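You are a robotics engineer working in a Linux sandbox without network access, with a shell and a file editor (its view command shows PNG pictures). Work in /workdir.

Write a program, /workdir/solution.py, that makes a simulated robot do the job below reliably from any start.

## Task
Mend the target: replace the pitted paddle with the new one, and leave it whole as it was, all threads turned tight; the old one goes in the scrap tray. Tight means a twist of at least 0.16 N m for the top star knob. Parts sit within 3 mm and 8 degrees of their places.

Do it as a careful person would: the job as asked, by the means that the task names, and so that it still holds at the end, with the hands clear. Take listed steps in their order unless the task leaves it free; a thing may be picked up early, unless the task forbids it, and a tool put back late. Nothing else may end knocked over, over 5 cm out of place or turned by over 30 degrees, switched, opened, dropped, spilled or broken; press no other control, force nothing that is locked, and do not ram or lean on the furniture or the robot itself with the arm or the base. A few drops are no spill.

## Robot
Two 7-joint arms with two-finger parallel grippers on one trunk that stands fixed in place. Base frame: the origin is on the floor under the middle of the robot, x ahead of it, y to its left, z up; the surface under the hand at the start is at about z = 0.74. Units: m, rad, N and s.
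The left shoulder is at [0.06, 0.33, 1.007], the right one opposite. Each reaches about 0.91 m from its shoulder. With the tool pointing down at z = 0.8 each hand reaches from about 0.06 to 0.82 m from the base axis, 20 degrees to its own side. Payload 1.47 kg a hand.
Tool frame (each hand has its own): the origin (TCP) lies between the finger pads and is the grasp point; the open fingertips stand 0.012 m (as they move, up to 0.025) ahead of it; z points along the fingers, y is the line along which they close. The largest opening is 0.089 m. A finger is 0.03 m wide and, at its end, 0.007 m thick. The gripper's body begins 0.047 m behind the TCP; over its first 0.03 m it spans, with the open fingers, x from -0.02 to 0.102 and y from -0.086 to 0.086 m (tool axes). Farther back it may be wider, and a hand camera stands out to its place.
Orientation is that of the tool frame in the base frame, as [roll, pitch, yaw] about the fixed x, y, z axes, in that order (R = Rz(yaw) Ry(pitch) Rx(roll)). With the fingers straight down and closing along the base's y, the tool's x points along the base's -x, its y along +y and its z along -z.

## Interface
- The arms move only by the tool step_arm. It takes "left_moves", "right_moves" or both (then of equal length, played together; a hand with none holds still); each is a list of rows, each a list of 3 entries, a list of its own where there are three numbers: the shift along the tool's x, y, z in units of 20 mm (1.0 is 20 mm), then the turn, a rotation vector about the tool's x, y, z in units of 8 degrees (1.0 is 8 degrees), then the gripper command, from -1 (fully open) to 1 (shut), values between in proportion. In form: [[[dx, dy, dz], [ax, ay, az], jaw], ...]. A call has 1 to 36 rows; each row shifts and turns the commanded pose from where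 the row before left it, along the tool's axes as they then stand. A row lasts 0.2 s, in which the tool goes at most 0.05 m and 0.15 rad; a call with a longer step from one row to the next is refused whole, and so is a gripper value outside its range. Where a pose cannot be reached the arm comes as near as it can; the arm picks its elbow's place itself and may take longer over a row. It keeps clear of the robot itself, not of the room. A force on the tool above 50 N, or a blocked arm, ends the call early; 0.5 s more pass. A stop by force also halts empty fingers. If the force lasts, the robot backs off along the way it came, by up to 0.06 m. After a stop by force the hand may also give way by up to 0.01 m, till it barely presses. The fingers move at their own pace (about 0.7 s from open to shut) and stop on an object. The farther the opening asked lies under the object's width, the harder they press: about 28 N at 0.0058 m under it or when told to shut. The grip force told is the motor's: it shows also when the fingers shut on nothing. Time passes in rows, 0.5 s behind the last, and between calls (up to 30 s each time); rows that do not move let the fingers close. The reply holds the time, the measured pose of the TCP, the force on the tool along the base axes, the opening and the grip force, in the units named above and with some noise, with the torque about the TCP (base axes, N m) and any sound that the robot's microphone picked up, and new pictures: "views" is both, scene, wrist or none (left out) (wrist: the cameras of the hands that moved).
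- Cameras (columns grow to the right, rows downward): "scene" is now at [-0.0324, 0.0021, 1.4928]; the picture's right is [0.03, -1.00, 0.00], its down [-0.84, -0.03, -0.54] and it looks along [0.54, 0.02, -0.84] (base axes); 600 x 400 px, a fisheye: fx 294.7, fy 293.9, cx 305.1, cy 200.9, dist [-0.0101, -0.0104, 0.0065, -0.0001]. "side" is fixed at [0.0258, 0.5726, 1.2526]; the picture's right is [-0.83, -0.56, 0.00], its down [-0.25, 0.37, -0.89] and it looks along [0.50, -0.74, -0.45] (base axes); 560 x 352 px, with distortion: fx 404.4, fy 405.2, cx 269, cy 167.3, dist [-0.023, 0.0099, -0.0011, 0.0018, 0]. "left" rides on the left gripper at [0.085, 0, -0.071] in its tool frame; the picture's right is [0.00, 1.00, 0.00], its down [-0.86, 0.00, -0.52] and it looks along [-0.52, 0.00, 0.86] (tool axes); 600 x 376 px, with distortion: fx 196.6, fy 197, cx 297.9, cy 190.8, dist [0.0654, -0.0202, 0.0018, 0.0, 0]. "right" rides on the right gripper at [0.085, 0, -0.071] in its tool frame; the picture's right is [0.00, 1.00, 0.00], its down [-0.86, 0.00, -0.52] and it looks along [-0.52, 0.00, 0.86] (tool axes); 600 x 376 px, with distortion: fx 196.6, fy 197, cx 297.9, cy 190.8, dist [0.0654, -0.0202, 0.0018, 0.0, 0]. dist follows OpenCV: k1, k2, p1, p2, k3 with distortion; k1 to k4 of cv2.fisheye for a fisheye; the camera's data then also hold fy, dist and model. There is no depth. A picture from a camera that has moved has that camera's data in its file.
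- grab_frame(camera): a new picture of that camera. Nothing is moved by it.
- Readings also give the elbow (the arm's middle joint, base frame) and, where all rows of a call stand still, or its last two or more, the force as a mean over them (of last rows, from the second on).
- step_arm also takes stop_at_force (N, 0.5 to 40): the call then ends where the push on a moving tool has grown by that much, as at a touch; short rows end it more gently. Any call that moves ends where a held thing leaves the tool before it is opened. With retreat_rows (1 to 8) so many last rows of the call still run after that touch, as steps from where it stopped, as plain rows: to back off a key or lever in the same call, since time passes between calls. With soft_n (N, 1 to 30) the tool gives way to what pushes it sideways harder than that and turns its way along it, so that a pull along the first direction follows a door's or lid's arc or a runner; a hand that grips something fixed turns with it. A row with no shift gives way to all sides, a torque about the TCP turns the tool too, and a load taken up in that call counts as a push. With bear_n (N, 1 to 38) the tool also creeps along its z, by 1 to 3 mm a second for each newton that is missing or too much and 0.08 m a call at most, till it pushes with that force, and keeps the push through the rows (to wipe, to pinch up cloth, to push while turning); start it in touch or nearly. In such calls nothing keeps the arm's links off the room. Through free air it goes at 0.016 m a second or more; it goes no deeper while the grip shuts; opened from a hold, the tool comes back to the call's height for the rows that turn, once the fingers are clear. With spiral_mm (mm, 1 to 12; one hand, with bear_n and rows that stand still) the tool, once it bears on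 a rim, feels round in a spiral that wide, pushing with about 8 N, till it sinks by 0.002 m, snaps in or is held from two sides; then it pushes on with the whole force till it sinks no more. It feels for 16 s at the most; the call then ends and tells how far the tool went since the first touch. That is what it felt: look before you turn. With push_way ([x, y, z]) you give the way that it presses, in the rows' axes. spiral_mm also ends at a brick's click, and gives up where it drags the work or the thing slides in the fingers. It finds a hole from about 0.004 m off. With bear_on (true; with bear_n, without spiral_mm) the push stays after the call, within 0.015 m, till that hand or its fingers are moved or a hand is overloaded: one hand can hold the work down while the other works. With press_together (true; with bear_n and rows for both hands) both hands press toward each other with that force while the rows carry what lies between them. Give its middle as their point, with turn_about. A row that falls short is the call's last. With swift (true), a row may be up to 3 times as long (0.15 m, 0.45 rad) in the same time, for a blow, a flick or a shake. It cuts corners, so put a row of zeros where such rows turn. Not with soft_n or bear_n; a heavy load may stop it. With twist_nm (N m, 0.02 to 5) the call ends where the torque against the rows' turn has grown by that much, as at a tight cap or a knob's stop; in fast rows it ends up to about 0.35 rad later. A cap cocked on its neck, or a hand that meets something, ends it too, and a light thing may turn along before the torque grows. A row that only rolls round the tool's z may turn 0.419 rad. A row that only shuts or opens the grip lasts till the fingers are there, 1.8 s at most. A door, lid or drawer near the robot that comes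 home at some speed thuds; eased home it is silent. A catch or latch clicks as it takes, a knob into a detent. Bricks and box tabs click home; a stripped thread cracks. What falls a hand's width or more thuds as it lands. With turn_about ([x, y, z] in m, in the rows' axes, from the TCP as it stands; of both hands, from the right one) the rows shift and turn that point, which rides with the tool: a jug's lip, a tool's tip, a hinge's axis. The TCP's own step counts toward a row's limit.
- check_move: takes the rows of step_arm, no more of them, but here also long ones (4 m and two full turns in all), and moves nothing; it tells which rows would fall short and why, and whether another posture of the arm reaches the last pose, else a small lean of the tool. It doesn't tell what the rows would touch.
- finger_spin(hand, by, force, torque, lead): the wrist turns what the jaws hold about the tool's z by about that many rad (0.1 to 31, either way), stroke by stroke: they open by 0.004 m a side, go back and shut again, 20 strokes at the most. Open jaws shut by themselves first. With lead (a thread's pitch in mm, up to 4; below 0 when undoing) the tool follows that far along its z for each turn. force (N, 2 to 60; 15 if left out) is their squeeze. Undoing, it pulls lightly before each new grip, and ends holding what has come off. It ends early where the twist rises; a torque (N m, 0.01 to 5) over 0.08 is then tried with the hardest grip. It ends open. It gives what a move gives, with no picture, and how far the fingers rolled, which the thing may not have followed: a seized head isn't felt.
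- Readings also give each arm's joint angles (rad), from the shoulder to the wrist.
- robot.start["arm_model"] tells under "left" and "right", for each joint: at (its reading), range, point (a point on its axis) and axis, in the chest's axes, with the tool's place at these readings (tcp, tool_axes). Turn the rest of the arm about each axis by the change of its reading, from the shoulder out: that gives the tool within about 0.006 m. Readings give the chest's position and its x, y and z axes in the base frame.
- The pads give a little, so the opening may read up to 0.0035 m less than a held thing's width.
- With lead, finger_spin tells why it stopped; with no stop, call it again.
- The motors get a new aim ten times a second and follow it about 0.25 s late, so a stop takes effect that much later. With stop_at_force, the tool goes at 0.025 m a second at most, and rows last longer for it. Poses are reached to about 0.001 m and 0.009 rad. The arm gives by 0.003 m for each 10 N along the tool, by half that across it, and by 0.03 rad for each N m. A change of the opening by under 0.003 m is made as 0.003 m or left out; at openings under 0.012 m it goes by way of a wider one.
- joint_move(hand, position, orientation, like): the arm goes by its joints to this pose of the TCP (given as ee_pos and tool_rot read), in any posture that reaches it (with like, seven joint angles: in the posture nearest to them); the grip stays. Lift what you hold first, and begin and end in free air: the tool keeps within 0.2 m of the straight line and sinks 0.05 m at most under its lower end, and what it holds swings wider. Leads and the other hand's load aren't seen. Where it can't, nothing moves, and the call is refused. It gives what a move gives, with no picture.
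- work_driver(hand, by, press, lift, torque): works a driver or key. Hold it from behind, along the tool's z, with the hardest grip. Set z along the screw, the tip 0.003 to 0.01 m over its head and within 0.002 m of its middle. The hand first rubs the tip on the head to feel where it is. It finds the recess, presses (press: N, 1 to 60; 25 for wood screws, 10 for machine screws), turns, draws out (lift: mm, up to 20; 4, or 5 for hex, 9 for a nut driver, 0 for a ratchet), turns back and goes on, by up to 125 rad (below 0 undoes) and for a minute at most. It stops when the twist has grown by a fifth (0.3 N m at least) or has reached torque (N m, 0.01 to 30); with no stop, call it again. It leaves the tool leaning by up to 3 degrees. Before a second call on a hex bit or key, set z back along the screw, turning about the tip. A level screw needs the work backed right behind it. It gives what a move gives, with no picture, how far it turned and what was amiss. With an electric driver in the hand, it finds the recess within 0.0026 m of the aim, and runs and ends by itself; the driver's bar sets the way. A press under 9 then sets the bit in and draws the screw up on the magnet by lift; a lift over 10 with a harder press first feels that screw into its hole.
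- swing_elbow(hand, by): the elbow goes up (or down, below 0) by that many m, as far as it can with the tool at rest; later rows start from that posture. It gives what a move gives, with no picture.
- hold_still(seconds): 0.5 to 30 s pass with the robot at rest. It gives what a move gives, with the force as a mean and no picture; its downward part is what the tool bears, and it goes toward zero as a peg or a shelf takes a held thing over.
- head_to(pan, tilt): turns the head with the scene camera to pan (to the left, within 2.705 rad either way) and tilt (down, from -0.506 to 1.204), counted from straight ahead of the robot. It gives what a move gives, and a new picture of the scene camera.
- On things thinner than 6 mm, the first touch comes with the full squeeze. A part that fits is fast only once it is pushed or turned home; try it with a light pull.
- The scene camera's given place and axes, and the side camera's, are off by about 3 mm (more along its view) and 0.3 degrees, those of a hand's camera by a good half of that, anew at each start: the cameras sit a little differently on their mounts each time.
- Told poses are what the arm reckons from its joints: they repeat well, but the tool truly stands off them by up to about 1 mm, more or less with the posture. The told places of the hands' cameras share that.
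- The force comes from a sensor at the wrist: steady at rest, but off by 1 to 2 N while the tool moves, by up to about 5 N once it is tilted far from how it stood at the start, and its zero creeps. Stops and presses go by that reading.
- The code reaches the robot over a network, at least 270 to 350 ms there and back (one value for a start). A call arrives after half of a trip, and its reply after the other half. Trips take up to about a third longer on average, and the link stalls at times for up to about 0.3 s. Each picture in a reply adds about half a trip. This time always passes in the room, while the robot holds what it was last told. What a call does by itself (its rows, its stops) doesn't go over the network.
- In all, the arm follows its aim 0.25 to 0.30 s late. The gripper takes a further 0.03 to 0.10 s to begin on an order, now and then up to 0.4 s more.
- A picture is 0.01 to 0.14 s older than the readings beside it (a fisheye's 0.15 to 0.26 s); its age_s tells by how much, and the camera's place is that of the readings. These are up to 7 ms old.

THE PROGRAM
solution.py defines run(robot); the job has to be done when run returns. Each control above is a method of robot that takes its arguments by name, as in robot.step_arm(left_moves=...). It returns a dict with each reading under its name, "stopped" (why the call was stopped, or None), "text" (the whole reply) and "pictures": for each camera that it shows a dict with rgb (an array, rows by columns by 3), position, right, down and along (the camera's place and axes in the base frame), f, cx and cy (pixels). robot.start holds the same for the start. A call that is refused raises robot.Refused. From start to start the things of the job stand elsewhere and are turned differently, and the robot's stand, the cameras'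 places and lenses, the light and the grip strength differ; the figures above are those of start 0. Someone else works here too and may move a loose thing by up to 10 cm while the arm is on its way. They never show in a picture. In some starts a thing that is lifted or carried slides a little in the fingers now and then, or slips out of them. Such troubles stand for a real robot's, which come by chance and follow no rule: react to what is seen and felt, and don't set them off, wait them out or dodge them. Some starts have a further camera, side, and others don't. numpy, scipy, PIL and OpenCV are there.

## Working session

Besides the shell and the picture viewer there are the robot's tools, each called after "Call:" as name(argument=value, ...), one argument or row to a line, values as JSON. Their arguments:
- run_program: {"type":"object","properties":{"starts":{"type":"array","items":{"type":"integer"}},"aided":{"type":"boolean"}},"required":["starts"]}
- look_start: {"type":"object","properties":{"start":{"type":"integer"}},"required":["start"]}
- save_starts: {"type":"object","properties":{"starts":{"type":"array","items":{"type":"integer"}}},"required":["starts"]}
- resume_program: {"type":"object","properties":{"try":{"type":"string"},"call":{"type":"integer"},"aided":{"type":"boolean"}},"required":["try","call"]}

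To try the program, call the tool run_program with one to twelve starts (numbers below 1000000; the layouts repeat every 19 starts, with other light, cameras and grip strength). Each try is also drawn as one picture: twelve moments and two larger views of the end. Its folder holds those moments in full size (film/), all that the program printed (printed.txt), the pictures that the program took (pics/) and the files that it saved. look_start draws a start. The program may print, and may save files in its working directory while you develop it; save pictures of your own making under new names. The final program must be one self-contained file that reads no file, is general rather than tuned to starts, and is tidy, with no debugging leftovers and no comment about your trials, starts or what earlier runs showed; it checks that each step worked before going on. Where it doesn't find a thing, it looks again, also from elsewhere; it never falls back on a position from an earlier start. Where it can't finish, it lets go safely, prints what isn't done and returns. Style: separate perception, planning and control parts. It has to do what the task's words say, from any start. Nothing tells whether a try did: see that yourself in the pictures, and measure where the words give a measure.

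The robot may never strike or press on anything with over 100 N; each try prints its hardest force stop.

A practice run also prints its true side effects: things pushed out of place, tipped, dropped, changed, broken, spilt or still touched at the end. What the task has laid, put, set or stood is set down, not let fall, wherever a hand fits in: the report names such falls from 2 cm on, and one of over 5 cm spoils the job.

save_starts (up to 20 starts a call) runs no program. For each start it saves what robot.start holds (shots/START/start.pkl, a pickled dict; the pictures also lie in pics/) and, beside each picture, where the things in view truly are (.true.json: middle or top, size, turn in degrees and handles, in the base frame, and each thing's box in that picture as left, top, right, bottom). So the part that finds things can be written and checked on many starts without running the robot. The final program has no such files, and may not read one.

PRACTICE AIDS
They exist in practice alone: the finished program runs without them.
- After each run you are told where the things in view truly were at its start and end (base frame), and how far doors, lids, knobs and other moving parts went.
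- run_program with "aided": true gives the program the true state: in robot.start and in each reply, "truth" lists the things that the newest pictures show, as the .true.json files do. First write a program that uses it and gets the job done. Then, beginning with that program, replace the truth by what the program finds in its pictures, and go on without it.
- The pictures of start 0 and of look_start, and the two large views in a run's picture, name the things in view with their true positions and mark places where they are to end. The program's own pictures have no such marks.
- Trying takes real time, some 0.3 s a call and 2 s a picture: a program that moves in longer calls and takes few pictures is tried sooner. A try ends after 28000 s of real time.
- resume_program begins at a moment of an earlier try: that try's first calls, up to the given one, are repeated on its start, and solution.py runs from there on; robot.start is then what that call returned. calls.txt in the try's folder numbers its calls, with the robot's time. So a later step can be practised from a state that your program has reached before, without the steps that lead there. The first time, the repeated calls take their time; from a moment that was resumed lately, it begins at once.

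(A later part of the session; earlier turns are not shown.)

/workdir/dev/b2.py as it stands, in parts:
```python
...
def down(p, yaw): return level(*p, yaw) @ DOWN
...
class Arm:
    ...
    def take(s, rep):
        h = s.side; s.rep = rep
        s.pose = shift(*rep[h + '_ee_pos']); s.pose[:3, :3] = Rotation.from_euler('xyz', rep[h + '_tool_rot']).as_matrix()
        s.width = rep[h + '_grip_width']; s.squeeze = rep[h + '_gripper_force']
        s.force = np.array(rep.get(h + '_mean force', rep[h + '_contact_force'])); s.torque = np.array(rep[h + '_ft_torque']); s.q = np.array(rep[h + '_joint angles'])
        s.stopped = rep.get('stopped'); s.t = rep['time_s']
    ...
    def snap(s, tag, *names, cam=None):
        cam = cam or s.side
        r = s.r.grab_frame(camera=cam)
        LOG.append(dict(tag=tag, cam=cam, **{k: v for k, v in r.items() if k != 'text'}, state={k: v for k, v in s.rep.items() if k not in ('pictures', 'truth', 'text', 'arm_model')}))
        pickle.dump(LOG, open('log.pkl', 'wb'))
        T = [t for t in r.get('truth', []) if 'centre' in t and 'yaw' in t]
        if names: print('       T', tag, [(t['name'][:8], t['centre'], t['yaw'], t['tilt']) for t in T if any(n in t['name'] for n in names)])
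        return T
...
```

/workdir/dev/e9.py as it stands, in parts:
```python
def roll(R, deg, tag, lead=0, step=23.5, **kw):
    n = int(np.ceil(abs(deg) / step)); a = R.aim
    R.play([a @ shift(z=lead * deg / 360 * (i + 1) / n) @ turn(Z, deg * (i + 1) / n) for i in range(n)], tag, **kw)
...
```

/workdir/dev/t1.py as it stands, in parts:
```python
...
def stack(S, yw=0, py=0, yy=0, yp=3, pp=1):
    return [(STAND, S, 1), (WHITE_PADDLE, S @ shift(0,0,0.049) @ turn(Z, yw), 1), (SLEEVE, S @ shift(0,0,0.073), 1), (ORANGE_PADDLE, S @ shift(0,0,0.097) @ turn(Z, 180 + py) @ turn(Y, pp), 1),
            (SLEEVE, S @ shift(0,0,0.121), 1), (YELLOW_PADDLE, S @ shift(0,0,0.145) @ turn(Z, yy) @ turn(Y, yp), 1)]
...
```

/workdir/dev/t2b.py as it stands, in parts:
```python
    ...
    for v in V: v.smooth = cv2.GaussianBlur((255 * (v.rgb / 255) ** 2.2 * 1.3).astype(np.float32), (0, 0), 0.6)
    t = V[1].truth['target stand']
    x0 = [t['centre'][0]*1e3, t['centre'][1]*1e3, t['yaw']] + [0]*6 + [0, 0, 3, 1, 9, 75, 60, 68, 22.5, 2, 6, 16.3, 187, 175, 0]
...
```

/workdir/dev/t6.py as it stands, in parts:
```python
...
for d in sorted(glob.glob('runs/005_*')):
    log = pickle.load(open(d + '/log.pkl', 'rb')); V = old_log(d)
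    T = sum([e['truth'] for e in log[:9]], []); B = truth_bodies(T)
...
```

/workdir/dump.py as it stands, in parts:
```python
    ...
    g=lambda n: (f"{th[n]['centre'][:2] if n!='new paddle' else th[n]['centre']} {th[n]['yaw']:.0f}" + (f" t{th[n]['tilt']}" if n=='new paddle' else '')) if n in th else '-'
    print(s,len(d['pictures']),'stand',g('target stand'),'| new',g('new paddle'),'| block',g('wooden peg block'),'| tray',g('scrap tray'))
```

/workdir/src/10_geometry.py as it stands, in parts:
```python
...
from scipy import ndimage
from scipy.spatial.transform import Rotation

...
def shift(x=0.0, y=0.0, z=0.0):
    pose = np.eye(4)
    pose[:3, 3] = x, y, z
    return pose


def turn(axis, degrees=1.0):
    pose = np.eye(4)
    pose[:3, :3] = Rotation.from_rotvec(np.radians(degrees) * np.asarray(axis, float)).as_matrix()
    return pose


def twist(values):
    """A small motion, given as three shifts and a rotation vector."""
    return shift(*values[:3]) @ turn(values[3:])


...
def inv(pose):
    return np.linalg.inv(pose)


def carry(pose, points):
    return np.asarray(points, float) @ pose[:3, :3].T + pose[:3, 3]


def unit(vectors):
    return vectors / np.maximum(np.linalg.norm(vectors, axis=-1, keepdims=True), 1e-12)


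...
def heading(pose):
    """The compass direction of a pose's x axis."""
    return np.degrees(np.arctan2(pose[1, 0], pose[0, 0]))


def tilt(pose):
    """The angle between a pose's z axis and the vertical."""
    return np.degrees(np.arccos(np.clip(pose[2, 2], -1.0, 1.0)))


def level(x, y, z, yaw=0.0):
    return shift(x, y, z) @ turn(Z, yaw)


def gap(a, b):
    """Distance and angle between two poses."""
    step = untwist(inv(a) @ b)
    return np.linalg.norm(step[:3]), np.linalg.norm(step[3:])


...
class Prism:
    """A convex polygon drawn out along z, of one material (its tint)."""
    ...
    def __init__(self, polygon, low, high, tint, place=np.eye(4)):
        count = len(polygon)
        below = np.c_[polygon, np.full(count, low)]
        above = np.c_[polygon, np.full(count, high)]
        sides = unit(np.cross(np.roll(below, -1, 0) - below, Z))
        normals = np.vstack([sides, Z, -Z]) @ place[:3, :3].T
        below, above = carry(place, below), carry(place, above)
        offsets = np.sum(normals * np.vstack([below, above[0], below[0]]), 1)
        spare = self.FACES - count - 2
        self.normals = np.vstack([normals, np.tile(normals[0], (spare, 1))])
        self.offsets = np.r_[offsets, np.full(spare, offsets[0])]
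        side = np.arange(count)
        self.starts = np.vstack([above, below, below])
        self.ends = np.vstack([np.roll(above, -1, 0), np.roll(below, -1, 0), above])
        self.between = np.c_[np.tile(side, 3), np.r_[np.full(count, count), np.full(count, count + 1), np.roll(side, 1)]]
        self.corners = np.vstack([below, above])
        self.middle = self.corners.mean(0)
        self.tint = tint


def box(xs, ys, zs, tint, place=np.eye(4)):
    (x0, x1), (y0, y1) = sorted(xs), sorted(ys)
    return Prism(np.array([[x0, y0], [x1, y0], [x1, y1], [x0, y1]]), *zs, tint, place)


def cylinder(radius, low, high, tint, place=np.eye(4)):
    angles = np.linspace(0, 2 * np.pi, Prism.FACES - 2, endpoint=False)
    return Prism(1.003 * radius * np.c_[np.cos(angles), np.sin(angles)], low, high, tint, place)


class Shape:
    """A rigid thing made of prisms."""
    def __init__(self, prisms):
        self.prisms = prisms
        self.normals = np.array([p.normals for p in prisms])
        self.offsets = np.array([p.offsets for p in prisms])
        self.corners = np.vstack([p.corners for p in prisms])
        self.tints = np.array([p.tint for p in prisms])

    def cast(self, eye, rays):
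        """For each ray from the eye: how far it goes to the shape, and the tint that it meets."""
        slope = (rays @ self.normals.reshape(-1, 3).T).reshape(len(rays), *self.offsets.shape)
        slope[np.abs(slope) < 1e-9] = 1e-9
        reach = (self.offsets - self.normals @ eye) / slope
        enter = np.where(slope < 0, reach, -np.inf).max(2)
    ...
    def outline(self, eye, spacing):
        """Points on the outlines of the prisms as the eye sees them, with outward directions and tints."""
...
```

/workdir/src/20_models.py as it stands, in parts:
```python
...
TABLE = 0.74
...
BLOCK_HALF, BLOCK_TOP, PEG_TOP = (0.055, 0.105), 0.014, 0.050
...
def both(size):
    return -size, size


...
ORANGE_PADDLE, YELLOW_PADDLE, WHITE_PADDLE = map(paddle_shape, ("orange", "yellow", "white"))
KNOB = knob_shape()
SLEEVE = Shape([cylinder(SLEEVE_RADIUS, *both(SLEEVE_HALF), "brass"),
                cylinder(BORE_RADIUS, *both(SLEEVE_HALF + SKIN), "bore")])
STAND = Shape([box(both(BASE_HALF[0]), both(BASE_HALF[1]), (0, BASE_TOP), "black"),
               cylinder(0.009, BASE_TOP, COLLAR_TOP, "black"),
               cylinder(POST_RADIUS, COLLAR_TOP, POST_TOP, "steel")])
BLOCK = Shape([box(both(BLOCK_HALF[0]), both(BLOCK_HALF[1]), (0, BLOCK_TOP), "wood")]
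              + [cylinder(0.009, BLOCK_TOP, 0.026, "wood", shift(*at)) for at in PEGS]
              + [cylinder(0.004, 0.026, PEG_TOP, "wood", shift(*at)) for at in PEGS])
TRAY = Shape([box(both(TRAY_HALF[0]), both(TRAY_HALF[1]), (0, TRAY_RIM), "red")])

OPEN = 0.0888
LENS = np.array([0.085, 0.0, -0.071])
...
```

View /workdir/pics/m.png

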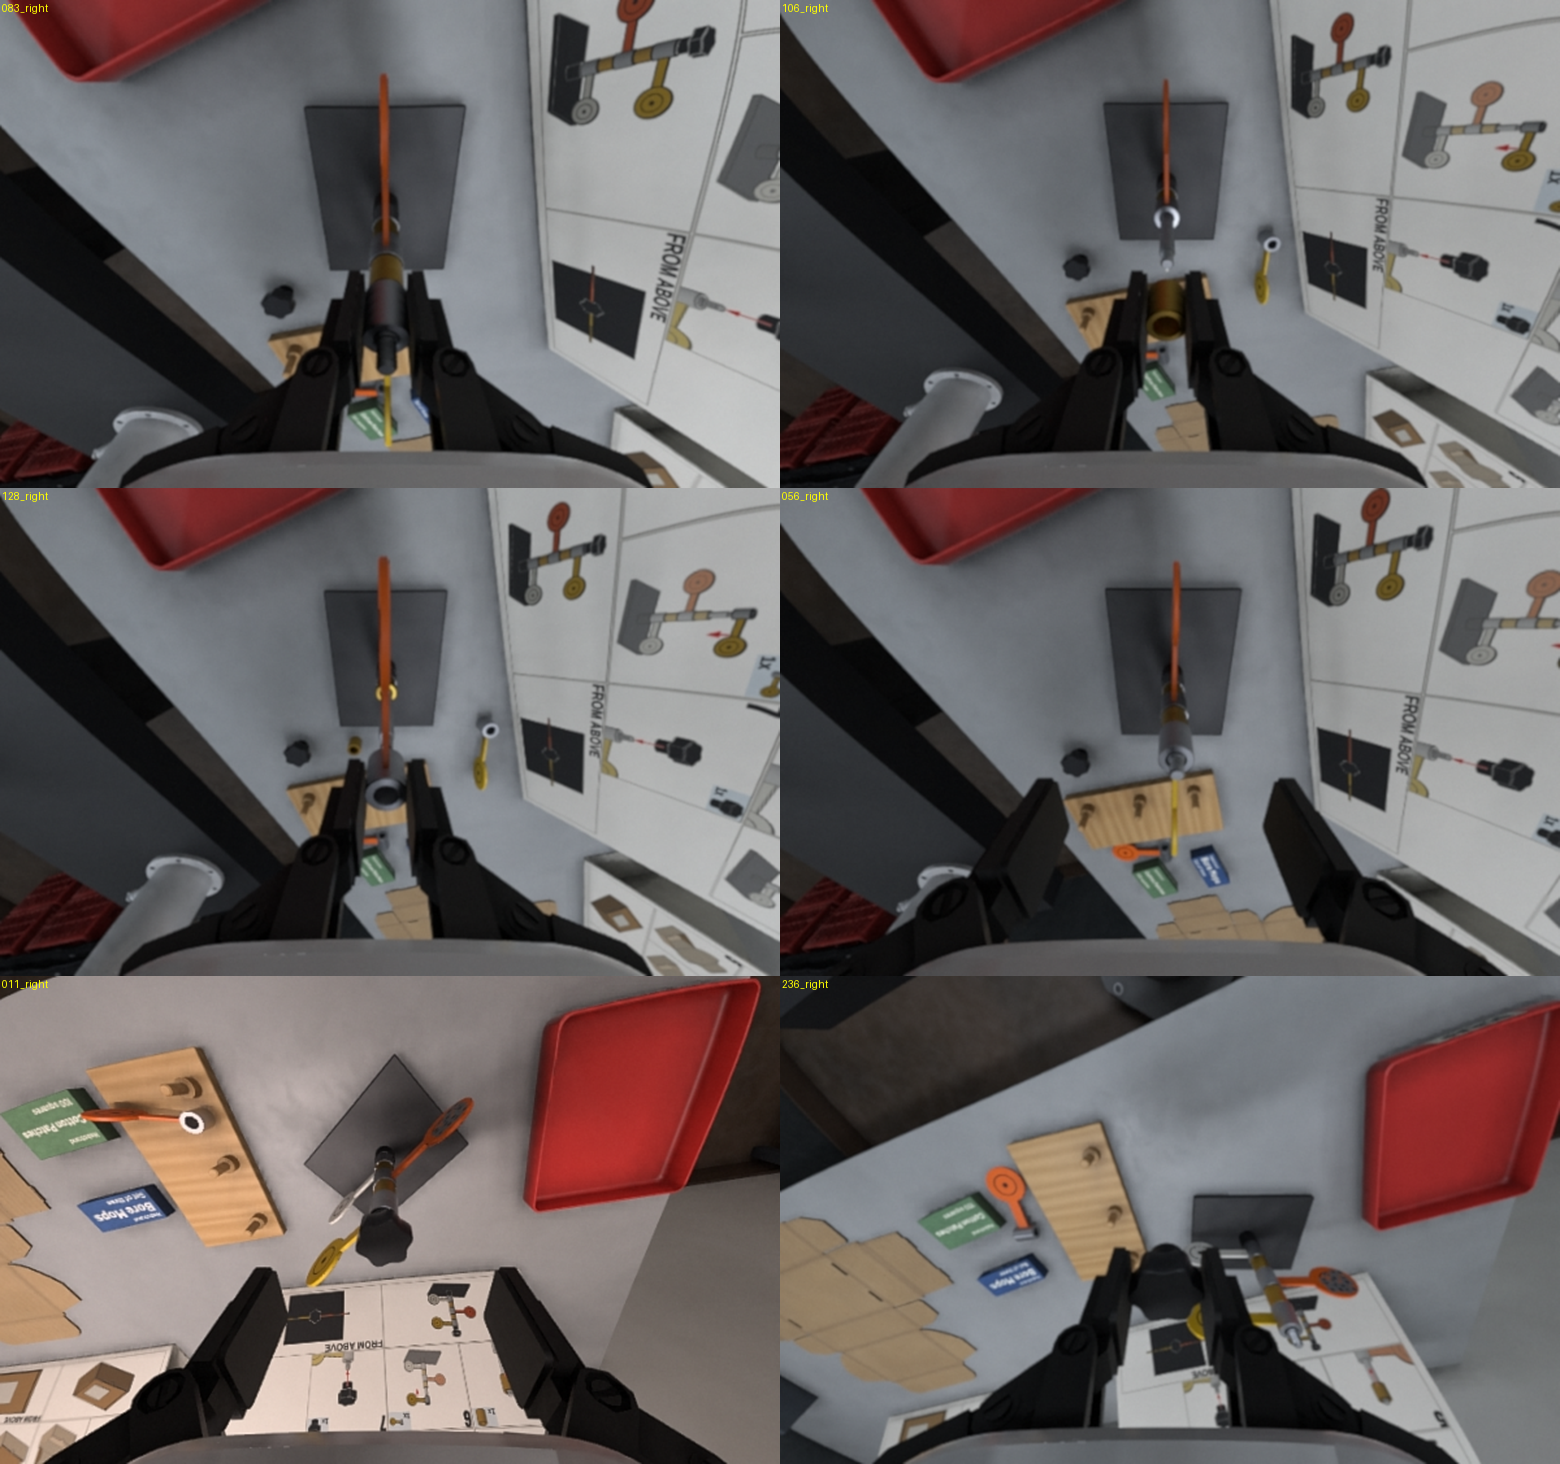

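```bash
cd /workdir; python3 - <<'E'
s = open('src/10_geometry.py').read()
s = s.replace('''        self.tints = np.array([p.tint for p in prisms])
''', '''        self.tints = np.array([p.tint for p in prisms])
        self.middle = (self.corners.min(0) + self.corners.max(0)) / 2
        self.radius = np.linalg.norm(self.corners - self.middle, axis=1).max()

    def only(self, tint):
        return Shape([p for p in self.prisms if p.tint == tint])
''')
s = s.replace('''        self.middle = self.corners.mean(0)
        self.tint = tint
''', '''        self.middle = self.corners.mean(0)
        self.tint = tint

    def skin(self, spacing):
        """Points spread over the prism's surface."""
        def run(start, end):
            return np.linspace(start, end, 2 + int(np.linalg.norm(end - start, axis=-1).max() / spacing)).reshape(-1, 3)

        rims = [np.vstack([run(a, b) for a, b in zip(ring, np.roll(ring, -1, 0))]) for ring in np.split(self.corners, 2)]
        points = np.vstack([run(*rims)] + [run(rim, rim.mean(0)) for rim in rims])
        return points[np.unique(np.round(points / spacing * 1.5), axis=0, return_index=True)[1]]
''')
s += '''

class Body:
    """A shape at a pose in the base frame."""

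    def __init__(self, shape, pose):
        self.shape, self.pose = shape, pose

    @property
    def place(self):
        return self.pose[:3, 3]

    @property
    def middle(self):
        return carry(self.pose, self.shape.middle)

    def distance(self, points):
        result = np.linalg.norm(points - self.middle, axis=1) - self.shape.radius
        near = result < 0.05
        if near.any():
            result[near] = self.shape.distance(carry(inv(self.pose), points[near]))
        return result
'''
open('src/10_geometry.py', 'w').write(s)
s = open('src/20_models.py').read()
s = s[:s.index('OPEN = 0.0888')]
s = s.replace('cylinder(0.009, BLOCK_TOP, 0.026, "wood"', 'cylinder(0.009, BLOCK_TOP, 0.025, "wood"').replace('cylinder(0.004, 0.026, PEG_TOP', 'cylinder(0.0045, 0.025, PEG_TOP')
s += '''OPEN, PALM = 0.0888, 0.047
LENS, SIGHT = np.array([0.085, 0.0, -0.071]), unit(np.array([-0.52, 0.0, 0.86]))
DOWN = turn(Y, 180)


def tip_reach(width):
    """How far the fingertips stand ahead of the tool's origin; they swing on a parallel linkage."""
    return np.sqrt(0.055 ** 2 - (width / 2 - 0.009) ** 2) - 0.0297


def hand_shape(width):
    """The two fingers, then the palm, the wrist and the camera's bracket drawn out backwards."""
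    tip, half = tip_reach(width), width / 2
    finger = np.array([[half, tip], [half, tip - 0.075], [half + 0.042, tip - 0.075], [half + 0.007, tip]])
    upright = turn(Z, 90) @ turn(X, 90)
    return Shape([Prism(finger, *both(0.015), "hand", turn(Z, side) @ upright) for side in (0, 180)] + [
        box(both(0.021), both(half + 0.042), (-0.2, -PALM), "hand"),
        cylinder(0.045, -0.2, -0.077, "hand"),
        box((0.0, 0.103), both(0.035), (-0.2, -PALM), "hand")])
'''
open('src/20_models.py', 'w').write(s)
E
cat > src/30_views.py <<'E'


# ============================================================================
# Perception: pictures and their colours
# ============================================================================

# Hue, its tolerance, and the least saturation of each coloured material.
HUES = {"red": (0.5, 5, 0.40), "orange": (17, 5, 0.42), "wood": (31.5, 4, 0.25),
        "brass": (40, 5, 0.45), "yellow": (46.5, 4, 0.45)}


def ramp(values, zero, one):
    return np.clip((values - zero) / (one - zero), 0.0, 1.0)


def sample(image, pixels):
    """Bilinear samples of an image at an array of pixels."""
    flat = np.asarray(pixels, np.float32).reshape(-1, 2)
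    count = len(flat)
    flat = np.vstack([flat, np.zeros((-count % 1024 or 1024, 2), np.float32)]).reshape(-1, 1024, 2)
    values = cv2.remap(image, flat, None, cv2.INTER_LINEAR)
    return values.reshape(-1, *image.shape[2:])[:count].reshape(*pixels.shape[:-1], *image.shape[2:])


def without_cast(rgb):
    """The picture balanced so that its commonest light colour is grey."""
    colours = rgb[::4, ::4].reshape(-1, 3)
    logs = np.log(colours[(colours.mean(1) > 50) & (colours.max(1) < 250)] + 4.0)
    chroma, cast = logs - logs.mean(1, keepdims=True), np.zeros(3)
    for width in (0.15, 0.1, 0.06, 0.04):
        weights = np.exp(-0.5 * np.sum((chroma - cast) ** 2, 1) / width ** 2) + 1e-12
        cast = weights @ chroma / weights.sum()
    return (rgb / np.exp(cast)).astype(np.float32)


def first_hit(bodies, eye, points):
    """Range and tint of what the eye meets first on its way through each point."""
    ranges, tints = np.full(len(points), np.inf), np.full(len(points), "", dtype="U8")
    for body in bodies:
        back = inv(body.pose)
        origin = carry(back, eye)
        rays = unit(carry(back, points) - origin)
        near = np.linalg.norm(np.cross(rays, body.shape.middle - origin), axis=1) < body.shape.radius
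        if near.any():
            reach, tint = body.shape.cast(origin, rays[near])
            closer = reach < ranges[near]
            index = np.flatnonzero(near)[closer]
            ranges[index], tints[index] = reach[closer], tint[closer]
    return ranges, tints


class View:
    """One picture with its camera, and the hand that carries the camera, if any."""

    def __init__(self, picture, mount=np.eye(4), hand=None):
        self.rgb = without_cast(np.asarray(picture["rgb"], np.float32))
        self.pose = shift(*picture["position"])
        axes = np.column_stack([picture[key] for key in ("right", "down", "along")])
        self.pose[:3, :3] = Rotation.from_matrix(axes).as_matrix()
        self.pose = self.pose @ mount
        self.focal = np.array([picture["f"], picture.get("fy", picture["f"])])
        self.centre = np.array([picture["cx"], picture["cy"]])
        self.dist = np.r_[np.asarray(picture.get("dist", []), float), np.zeros(5)]
        self.fisheye = picture.get("model") == "fisheye"
        self.hands = [] if hand is None else [hand]
        self.rgb *= 128 / self.table_brightness()
        self.smooth = cv2.GaussianBlur(np.dstack([self.rgb, 400 * (self.rgb.mean(2) / 255) ** 2]), (0, 0), 0.6)

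    @property
    def eye(self):
        return self.pose[:3, 3]

    def stretch(self, r):
        """How much the lens scales a ray that runs r off its axis for each unit along it."""
        k = self.dist
        if self.fisheye:
            a2 = np.arctan(r) ** 2
            return np.arctan(r) * (1 + a2 * (k[0] + a2 * (k[1] + a2 * (k[2] + a2 * k[3])))) / r
        return 1 + r * r * (k[0] + r * r * (k[1] + r * r * k[4]))

    def project(self, points, camera=None):
        """Pixels of points in the base frame; points that the camera cannot see land far outside."""
        local = carry(inv(self.pose if camera is None else camera), points)
        depth = np.maximum(local[..., 2], 1e-6)
        x, y = local[..., 0] / depth, local[..., 1] / depth
        r = np.clip(np.hypot(x, y), 1e-9, 100)
        scale = self.stretch(r)
        u, v = x * scale, y * scale
        if not self.fisheye:
            p, q = self.dist[2:4]
            u, v = u + 2 * p * x * y + q * (r * r + 2 * x * x), v + p * (r * r + 2 * y * y) + 2 * q * x * y
        return np.where((r < 1.75)[..., None], np.stack([u, v], -1) * self.focal + self.centre, -1000.0)

    def inside(self, pixels, margin=2):
        rows, columns = self.rgb.shape[:2]
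        return np.all((pixels > margin) & (pixels < np.array([columns, rows]) - 1 - margin), -1)

    def table_brightness(self):
        pixels = self.project(np.mgrid[0.25:0.65:0.01, -0.5:0.3:0.01, TABLE:TABLE:1j].reshape(3, -1).T)
        colours = sample(self.rgb, pixels[self.inside(pixels)])
        grey = colours.mean(1)[np.ptp(colours, axis=1) < 0.15 * colours.mean(1)]
        if len(grey) < 30:
            grey = self.rgb.mean(2)
        return np.median(grey[grey > 0.6 * np.percentile(grey, 80)])

    def likeness(self, tint):
        """For each pixel, from 0 to 1, how much it looks like that material."""
        rgb = self.smooth[..., :3]
        red, green, blue = np.moveaxis(rgb, 2, 0)
        value = rgb.max(2) / 128
        saturation = np.ptp(rgb, axis=2) / (rgb.max(2) + 8)
        if tint == "black":
            return ramp(value, 0.68, 0.55) * ramp(saturation, 0.3, 0.2)
        if tint == "table":
            return ramp(value, 0.6, 0.7) * ramp(value, 1.42, 1.3) * ramp(saturation, 0.17, 0.11)
        hue, tolerance, least = HUES[tint]
        off = np.abs(np.degrees(np.arctan2(3 ** 0.5 * (green - blue), 2 * red - green - blue)) - hue)
        return ramp(off, 1.6 * tolerance, tolerance) * ramp(saturation, 0.6 * least, least)

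    def clear_of(self, bodies):
        """1 where the picture shows neither the hand nor one of the bodies, else 0."""
        rows, columns = self.rgb.shape[:2]
        flat = (np.mgrid[1:rows:3, 1:columns:3][::-1].transpose(1, 2, 0) - self.centre) / self.focal
        radii = np.linspace(1e-6, 1.75, 100)
        seen = np.linalg.norm(flat, axis=2, keepdims=True) + 1e-9
        rays = np.dstack([flat / seen * np.interp(seen, radii * self.stretch(radii), radii), np.ones_like(seen)])
        ranges, _ = first_hit(self.hands + list(bodies), self.eye, carry(self.pose, rays.reshape(-1, 3)))
        clear = np.isinf(ranges).reshape(seen.shape[:2]).astype(np.float32)
        return cv2.erode(cv2.resize(clear, (columns, rows), interpolation=cv2.INTER_NEAREST), np.ones((7, 7)))
E
cat > src/35_fit.py <<'E'


# ============================================================================
# Perception: shapes fitted to the edges in the pictures
# ============================================================================

# For each tint, the mix of red, green, blue and linear brightness in which it stands out from what is around it.
CONTRAST = {"orange": (1, -1, 0, 0), "red": (1, -1, 0, 0), "yellow": (0.3, 0.7, -1, 0), "brass": (0.7, 0.3, -1, 0),
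            "wood": (1, 0, -1, 0), "black": (0, 0, 0, -1), "bore": (0, 0, 0, -1),
            "steel": (0.33, 0.34, 0.33, 0), "white": (0.33, 0.34, 0.33, 0)}
EITHER_WAY = ("steel", "white")
NUDGES = np.array([1e-4] * 3 + [0.02] * 3)


class Edges:
    """The visible outline of one body in one view, and where the picture shows it."""

    def __init__(self, view, body, others, span):
        eye, pixel = view.eye, 1.0 / view.focal[0]
        local, outward, tint = body.shape.outline(carry(inv(body.pose), eye), 2.0 * pixel)
        points, outward = carry(body.pose, local), outward @ body.pose[:3, :3].T
        distance = np.linalg.norm(points - eye, axis=1)
        step = outward * (distance * pixel)[:, None]
        keep = view.inside(view.project(points), span + 2)
        tint, points, distance, step = (a[keep] for a in (tint, points, distance, step))
        bodies = [body] + others + view.hands
        _, inner = first_hit(bodies, eye, points - 0.3 * step)
        behind, outer = first_hit(bodies, eye, points + 1.2 * step)
        front, _ = first_hit(bodies, eye, points)
        keep = (inner == tint) & (outer != tint) & (behind > distance - 0.004) & (front > distance - 0.004)
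        self.points, self.tint, step = points[keep], tint[keep], step[keep]
        pixels = view.project(self.points)
        along = view.project(self.points + np.cross(step, unit(self.points - eye))) - pixels
        self.normal = unit(along[:, ::-1] * (1, -1))
        self.normal *= np.sign(np.sum(self.normal * (view.project(self.points + step) - pixels), 1))[:, None]
        self.view, self.pixels, self.span = view, pixels, span
        self.offset, self.strength = self.search() if len(pixels) else (np.zeros(0), np.zeros(0))

    def search(self):
        """The nearest clear edge along each normal, and how strong it is."""
        at = np.arange(-np.ceil(self.span) - 1.0, np.ceil(self.span) + 1.01, 0.5)
        line = self.pixels[:, None] + at[:, None] * self.normal[:, None]
        side = (self.normal[:, ::-1] * (1, -1))[:, None]
        colours = sum(sample(self.view.smooth, line + k * side) for k in (-0.8, 0.0, 0.8)) / 3
        profile = np.einsum("nkc,nc->nk", colours, np.array([CONTRAST[t] for t in self.tint]))
        slope, at = profile[:, :-2] - profile[:, 2:], at[2:-2]
        slope = np.where(np.isin(self.tint, EITHER_WAY)[:, None], np.abs(slope), slope)
        left, middle, right = slope[:, :-2], slope[:, 1:-1], slope[:, 2:]
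        peaks = np.where((middle >= left) & (middle > right), middle, 0.0)
        best = np.argmax(peaks * np.exp(-0.5 * (at / (0.7 * self.span)) ** 2), 1)
        rows = np.arange(len(best))
        a, b, c = left[rows, best], middle[rows, best], right[rows, best]
        fine = np.clip(0.25 * (a - c) / np.minimum(a - 2 * b + c, -1e-6), -0.25, 0.25)
        return at[best] + fine, np.maximum(peaks[rows, best], 0.0)

    @property
    def trust(self):
        return np.where(np.isin(self.tint, EITHER_WAY), 0.25, 1.0)

    @property
    def weight(self):
        clear = self.strength ** 2 / (self.strength ** 2 + 6.0 ** 2)
        return self.trust * clear / (1 + (self.offset / max(0.35 * self.span, 0.5)) ** 2)

    def slopes(self, frame):
        """How the outline's pixels move along their normals as the body moves along and about a frame's axes."""
        moved = [carry(frame @ twist(nudge) @ inv(frame), self.points) for nudge in np.diag(NUDGES)]
        return np.sum((self.view.project(np.array(moved)) - self.pixels) * self.normal, 2).T / NUDGES


class Guess(Body):
    """A body whose pose is uncertain by so many millimetres and degrees, along and about the given axes."""

    def __init__(self, shape, pose, spread, axes=np.eye(4)):
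        super().__init__(shape, pose)
        self.first, self.frame = pose, axes.copy()
        self.frame[:3, 3] = pose[:3, 3]
        self.spread = np.array(spread, float) * [1e-3, 1e-3, 1e-3, 1, 1, 1]
        self.moved = np.zeros(6)

    def move(self, step):
        self.moved += step
        self.pose = self.frame @ twist(self.moved) @ inv(self.frame) @ self.first


def fit(views, guesses, others=(), spans=(6, 4, 3, 2, 1.5, 1.5), mount=None):
    """Moves the guesses till their outlines lie on the views' edges.

    With mount, a guess of the camera's place on its hand, the views' cameras are moved along with it."""
    unknowns = list(guesses) + ([mount] if mount else [])
    stiffness = np.concatenate([guess.spread for guess in unknowns]) ** -2.0
    for span in spans:
        matrix, pull = np.diag(stiffness), -stiffness * np.concatenate([guess.moved for guess in unknowns])
        for view in views:
            for index, guess in enumerate(guesses):
                edges = Edges(view, guess, [g for g in guesses if g is not guess] + list(others), span)
                slopes = np.zeros((len(edges.offset), len(stiffness)))
                slopes[:, 6 * index:6 * index + 6] = edges.slopes(shift(*guess.place - guess.frame[:3, 3]) @ guess.frame)
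                if mount:
                    slopes[:, -6:] = -edges.slopes(view.pose)
                matrix += slopes.T @ (slopes * edges.weight[:, None])
                pull += slopes.T @ (edges.offset * edges.weight)
        before = mount.pose if mount else None
        for guess, step in zip(unknowns, np.linalg.solve(matrix, pull).reshape(-1, 6)):
            guess.move(step)
        for view in views if mount else ():
            view.pose = view.pose @ inv(before) @ mount.pose


def agreement(views, body, others=()):
    """The share of a body's visible outline that lies on clear edges in the views."""
    edges = [Edges(view, body, list(others), 2.5) for view in views]
    matched = sum(e.trust @ (ramp(e.strength, 1.5, 4.0) * ramp(np.abs(e.offset), 1.6, 0.8)) for e in edges)
    return matched / max(sum(e.trust.sum() for e in edges), 8.0)
E
cat > src/40_search.py <<'E'


# ============================================================================
# Perception: the search for things on the table
# ============================================================================

WORK_AREA = (0.12, 0.86), (-0.72, 0.40)


class Plan:
    """A grid over a part of the table, onto which the views are projected."""

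    def __init__(self, views, known, area=WORK_AREA, cell=0.003):
        self.views, self.cell = views, cell
        self.clear = [view.clear_of(known) for view in views]
        self.corner = np.array([area[0][0], area[1][0]])
        self.grid = np.dstack(np.meshgrid(*(np.arange(*span, cell) for span in area), indexing="ij"))

    def layers(self, tint, heights):
        """For each height, how well all the views that see a cell agree that it is of that tint."""
        images = [np.dstack([view.likeness(tint), clear]) for view, clear in zip(self.views, self.clear)]
        result = {}
        for height in heights:
            points = np.dstack([self.grid, np.full(self.grid.shape[:2], height)])
            total, count = 0.0, 0.0
            for view, image in zip(self.views, images):
                likeness, clear = np.moveaxis(sample(image, view.project(points)), 2, 0)
                total, count = total + clear * np.log(0.08 + 0.92 * likeness), count + clear
            needed = min(len(self.views), 2) - 0.5
            result[height] = np.where(count > needed, np.exp(total / np.maximum(count, 0.5)), 0.08).astype(np.float32)
        return result

    def cells(self, points):
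        cells = np.round((np.asarray(points)[..., :2] - self.corner) / self.cell).astype(int)
        return tuple(np.moveaxis(np.clip(cells, 0, np.array(self.grid.shape[:2]) - 1), -1, 0))

    def search(self, shape, rests, period, count):
        """The likeliest poses of a shape of one tint that lies in one of its rests, best first."""
        probes = [self.probes(shape, rest) for rest in rests]
        heights = np.unique(np.concatenate([points[:, 2] for points, _ in probes]))
        border = int((shape.radius + np.linalg.norm(shape.middle) + 0.03) / self.cell)
        layers = {h: np.pad(layer, border) for h, layer in self.layers(shape.tints[0], heights).items()}
        rows, columns = self.grid.shape[:2]
        found = []
        for rest, (points, weights) in zip(rests, probes):
            for yaw in np.arange(0, period, 10):
                score = np.zeros((rows, columns), np.float32)
                cells = np.round(carry(turn(Z, yaw), points)[:, :2] / self.cell).astype(int) + border
                for (i, j), height, weight in zip(cells, points[:, 2], weights):
                    score += np.float32(weight) * layers[height][i:i + rows, j:j + columns]
                best = np.unravel_index(score.argmax(), score.shape)
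                found.append((score[best], level(*self.grid[best], 0, yaw) @ rest))
        poses = []
        for score, pose in sorted(found, key=lambda entry: -entry[0]):
            if score > 0.12 and all(gap(pose, other)[0] > 0.02 or gap(pose, other)[1] > 35 for other in poses):
                poses.append(pose)
        return poses[:count]

    @staticmethod
    def probes(shape, rest):
        """Points within a resting shape, weighted up, and points beside it, weighted down."""
        spacing = shape.radius / 8
        within = np.vstack([p.middle + 0.9 * (p.skin(spacing) - p.middle) for p in shape.prisms])
        within = carry(rest, within)
        ring = (0.005 + 0.6 * spacing) * np.array([turn(Z, a)[:3, 0] for a in range(0, 360, 45)])
        beside = (within[:, None] + ring).reshape(-1, 3)
        apart, _ = KDTree(within[:, :2]).query(beside[:, :2])
        beside = beside[apart > 0.85 * np.linalg.norm(ring[0])]
        within, beside = (p[np.random.default_rng(0).permutation(len(p))[:40]] for p in (within, beside))
        points = np.vstack([within, beside])
        points[:, 2] = np.round(points[:, 2] / 0.005) * 0.005
        return points, np.r_[np.full(len(within), 1 / len(within)), np.full(len(beside), -0.7 / len(beside))]
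E
sed -i 's/^from scipy.spatial.transform import Rotation/from scipy.spatial import KDTree\nfrom scipy.spatial.transform import Rotation/' src/10_geometry.py
cat > dev/pv.py <<'E'
import pickle, glob, json, sys, os, time
from PIL import Image
for f in sorted(glob.glob('/workdir/src/*.py')):
    exec(compile(open(f).read(), f, 'exec'), globals())
np.set_printoptions(precision=3, suppress=True, linewidth=200)
def tool_of(st, h):
    T = np.eye(4); T[:3, :3] = Rotation.from_euler('xyz', st[h + '_tool_rot']).as_matrix(); T[:3, 3] = st[h + '_ee_pos']; return T
def mkview(pic, st, c, mount=np.eye(4)):
    v = View(pic, mount, Body(hand_shape(st[c + '_grip_width']), tool_of(st, c))) if c in ('left', 'right') else View(pic)
    v.cam = c; return v
def old_log(d):
    out = []
    for e in pickle.load(open(d + '/log.pkl', 'rb')):
        v = mkview(e['pictures'][e['cam']], e['state'], e['cam']); v.tag = e['tag']; v.truth = e.get('truth', []); out.append(v)
    return out
def start_views(n):
    s = pickle.load(open(f'/workdir/shots/{n}/start.pkl', 'rb'))
    return {c: mkview(p, s, c) for c, p in s['pictures'].items()}
def draw(view, bodies, crop=None, sc=4, pad=12, others=(), size=None):
    E = [Edges(view, b, [o for o in bodies if o is not b] + list(others), 2) for b in bodies]
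    px = np.vstack([e.pixels for e in E])
    if crop is None:
        c = view.project(np.vstack([carry(b.pose, b.shape.corners) for b in bodies])); c = c[c[:, 0] > -999]
        crop = np.r_[np.clip(c.min(0) - pad, 0, [590, 366]), np.maximum(c.max(0) + pad, 10)].astype(int) if len(c) else (0, 0, 600, 376)
    x0, y0, x1, y1 = crop
    if size: sc = size / max(min(x1, 600) - x0, min(y1, 400) - y0)
    im = cv2.resize(np.clip(view.rgb[y0:y1, x0:x1], 0, 255).astype(np.uint8), None, fx=sc, fy=sc, interpolation=cv2.INTER_CUBIC)
    for q in px:
        c = ((q - (x0, y0) + 0.5) * sc - 0.5)
        cv2.circle(im, (int(round(c[0])), int(round(c[1]))), 1 if sc > 2.5 else 0, (0, 255, 0), -1)
    return im
def label(im, text):
    im = np.ascontiguousarray(im); cv2.putText(im, text, (2, 12), cv2.FONT_HERSHEY_SIMPLEX, 0.42, (255, 255, 0), 1); return im
def sheet(ims, cols, name='/workdir/pics/m.png'):
    w = max(i.shape[1] for i in ims); h = max(i.shape[0] for i in ims)
    W = np.zeros((h * ((len(ims) + cols - 1) // cols), w * min(cols, len(ims)), 3), np.uint8)
    for k, i in enumerate(ims): W[(k // cols) * h:(k // cols) * h + i.shape[0], (k % cols) * w:(k % cols) * w + i.shape[1]] = i
    Image.fromarray(W).save(name); print(W.shape)
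def truth_bodies(T):
    out = {}
    for t in T:
        if 'centre' not in t or 'yaw' not in t: continue
        n, c, yaw = t['name'], np.array(t['centre']), t['yaw']
        if n == 'target stand': out['stand'] = Body(STAND, level(c[0], c[1], TABLE, yaw))
        elif n == 'wooden peg block': out['block'] = Body(BLOCK, level(c[0], c[1], TABLE, yaw))
        elif n == 'scrap tray': out['tray'] = Body(TRAY, level(c[0], c[1], TABLE, yaw))
        elif n == 'top star knob': out['knob'] = Body(KNOB, level(*c, yaw))
        elif n == 'brass sleeve': out['lower' if abs(c[2] - 0.813) < 0.003 else 'sleeve'] = Body(SLEEVE, level(*c, yaw))
        elif n.endswith('paddle'):
            k = n.split()[0]; flat = t['tilt'] > 45
            if c[2] > 0.78: pitch = t['tilt']
            else: pitch = (-7 if t['tilt'] > 5.5 else 4) if not flat else (5.7 if c[2] < 0.75 else -7)
            out[k] = Body({'white': WHITE_PADDLE, 'yellow': YELLOW_PADDLE}.get(k, ORANGE_PADDLE), level(*c, yaw) @ turn(Y, pitch) @ shift(-0.0405) @ turn(X, 90 if flat else 0))
    return out
def err(a, b, period=360):
    return np.r_[(a[:3, 3] - b[:3, 3]) * 1000, (heading(a) - heading(b) + period / 2) % period - period / 2].round(1)
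E
cat > dev/t7.py <<'E'
exec(open('/workdir/dev/pv.py').read())
ims = []
for n in (1, 3, 4, 6, 9, 10, 11, 12, 13, 14, 16, 18):
    V = old_log(f'runs/005_start{n}'); S = start_views(n)
    B = truth_bodies(sum([v.truth for v in V[:9]], []))
    views = [V[0], V[3], S['right'], S['left']]
    t0 = time.time(); plan = Plan(views, [])
    L = plan.layers('table', [TABLE])[TABLE]
    res = []
    for name, shape, period in (('tray', TRAY, 180), ('stand', Shape(STAND.prisms[:1]), 180), ('block', Shape(BLOCK.prisms[:1]), 180)):
        P = plan.search(shape, [shift(z=TABLE)], period, 3); res.append((name, [err(p, B[name].pose, period)[[0, 1, 3]].round() for p in P[:2]]))
    known = [b for k, b in B.items() if k not in ('new', 'block')]
    plan = Plan(views, known)
    rests = [shift(z=TABLE + h) @ r for h in (0, 0.012) for r in (shift(z=0.014) @ turn(Y, -7), shift(z=0.010) @ turn(Y, 3) @ turn(X, 90))]
    P = plan.search(ORANGE_PADDLE.only('orange'), rests, 360, 4)
    print(n, '%.1fs' % (time.time() - t0), *res, [(err(p, B['new'].pose).round(), int(abs(tilt(p) - tilt(B['new'].pose)) > 45)) for p in P[:3]])
    im = np.dstack([L * 255] * 3); im[..., 0] = np.maximum(im[..., 0], plan.layers('orange', [0.76])[0.76] * 255)
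    ims.append(label(im[::-1, ::-1].astype(np.uint8), str(n)))
sheet(ims, 4)
E
python3 dev/t7.py 2>&1 | sed 's/array//g; s/  */ /g'
```

```text
1 2.1s ('tray', [([2., 5., 0.]), ([ 26., -1., -90.])]) ('stand', [([-2., -1., -1.]), ([-260., 47., 59.])]) ('block', [([-2., 3., 4.]), ([ -8., 24., -36.])]) [(([ 0., 5., 11., -2.]), 0), (([ 46., 38., 11., -52.]), 0), (([ 0., -64., 11., 58.]), 0)]
3 2.0s ('tray', [([2., 4., 0.]), ([ 23., -5., -90.])]) ('stand', [([-262., 383., -39.]), ([-16., -7., 11.])]) ('block', [([20., -3., 1.]), ([ -40., -390., 11.])]) [(([ 3., 8., -2., 1.]), 0), (([ -99., -82., -2., -179.]), 0), (([ -90., -106., -2., -159.]), 0)]
4 2.0s ('tray', [([3., 5., 0.]), ([ 21., -4., -90.])]) ('stand', [([-215., 207., -66.]), ([-215., 183., 84.])]) ('block', [([-2., 1., 0.]), ([ 49., -11., 80.])]) [(([-7., 1., -0., 3.]), 0), (([ 98., -83., -0., -177.]), 0), (([ 116., -65., -0., -157.]), 0)]
6 2.2s ('tray', [([3., 2., 0.]), ([ 18., -10., -90.])]) ('stand', [([ 0., -1., 0.]), ([-294., 125., -60.])]) ('block', [([-33., 7., 1.]), ([-6., 1., -9.])]) [(([-2., -2., -0., 2.]), 0), (([ 28., 49., -0., -48.]), 0), (([ 115., 31., -0., -128.]), 0)]
9 2.2s ('tray', [([-3., 1., 0.]), ([ 24., -5., -90.])]) ('stand', [([-311., 136., -88.]), ([-317., 97., 72.])]) ('block', [([-6., 2., -4.]), ([-33., 8., 6.])]) [(([ 9., 1., -2., 1.]), 0), (([-129., 13., -2., 171.]), 0), (([-117., -2., -14., -179.]), 0)]
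10 2.1s ('tray', [([-4., 2., 0.]), ([-25., 8., 80.])]) ('stand', [([-1., -1., -3.]), ([-373., 251., 87.])]) ('block', [([-9., -2., -5.]), ([-141., -395., 65.])]) [(([ 10., -1., -14., 3.]), 0), (([-116., 68., -14., -177.]), 0), (([-104., 89., -14., 163.]), 0)]
11 2.1s ('tray', [([-1., 4., 0.]), ([ 20., -2., -90.])]) ('stand', [([ 8., 13., 88.]), ([-1., 4., -2.])]) ('block', [([-6., 0., 3.]), ([-171., -342., 63.])]) [(([ 2., -3., -14., -4.]), 0), (([-133., -30., -14., 176.]), 0), (([ 2., -6., -6., -4.]), 1)]
12 2.1s ('tray', [([14., 4., 0.]), ([ 26., -5., -90.])]) ('stand', [([-268., 241., 55.]), ([-4., 1., 5.])]) ('block', [([-3., -1., 0.]), ([ -39., -361., 10.])]) [(([-7., 6., -2., 5.]), 0), (([ -40., -129., -2., 175.]), 0), (([ -19., -138., -2., -165.]), 0)]
13 2.1s ('tray', [([20., 1., 0.]), ([ 23., -5., -90.])]) ('stand', [([ 16., 11., -79.]), ([-26., 29., 1.])]) ('block', [([-1., -2., 0.]), ([ -73., -353., -70.])]) [(([-28., -16., 12., 22.]), 0), (([ 86., -91., 12., -168.]), 0), (([-7., -1., 12., 2.]), 0)]
14 2.1s ('tray', [([-1., 7., 0.]), ([ 17., -5., -90.])]) ('stand', [([-1., 17., 86.]), ([-25., 8., 16.])]) ('block', [([-5., 1., 2.]), ([ -2., 25., -28.])]) [(([-2., 2., -0., -1.]), 0), (([ -5., -55., -0., -51.]), 0), (([-74., 44., -0., 79.]), 0)]
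16 1.9s ('tray', [([3., 3., 0.]), ([ 27., -3., -90.])]) ('stand', [([-4., 0., -2.]), ([11., 12., 88.])]) ('block', [([-3., -1., 4.]), ([ -21., -316., 84.])]) [(([-4., -2., 12., -4.]), 0), (([ -76., 100., 12., -134.]), 0), (([-28., 133., 12., 176.]), 0)]
18 2.1s ('tray', [([3., 1., 0.]), ([ 24., -5., -90.])]) ('stand', [([-29., 12., 3.]), ([ 7., 12., -77.])]) ('block', [([-5., -3., 6.]), ([-107., -306., 86.])]) [(([-7., -3., -2., 3.]), 0), (([ 98., -87., -2., -177.]), 0), (([ 119., -72., -2., -157.]), 0)]
(741, 1496, 3)
```

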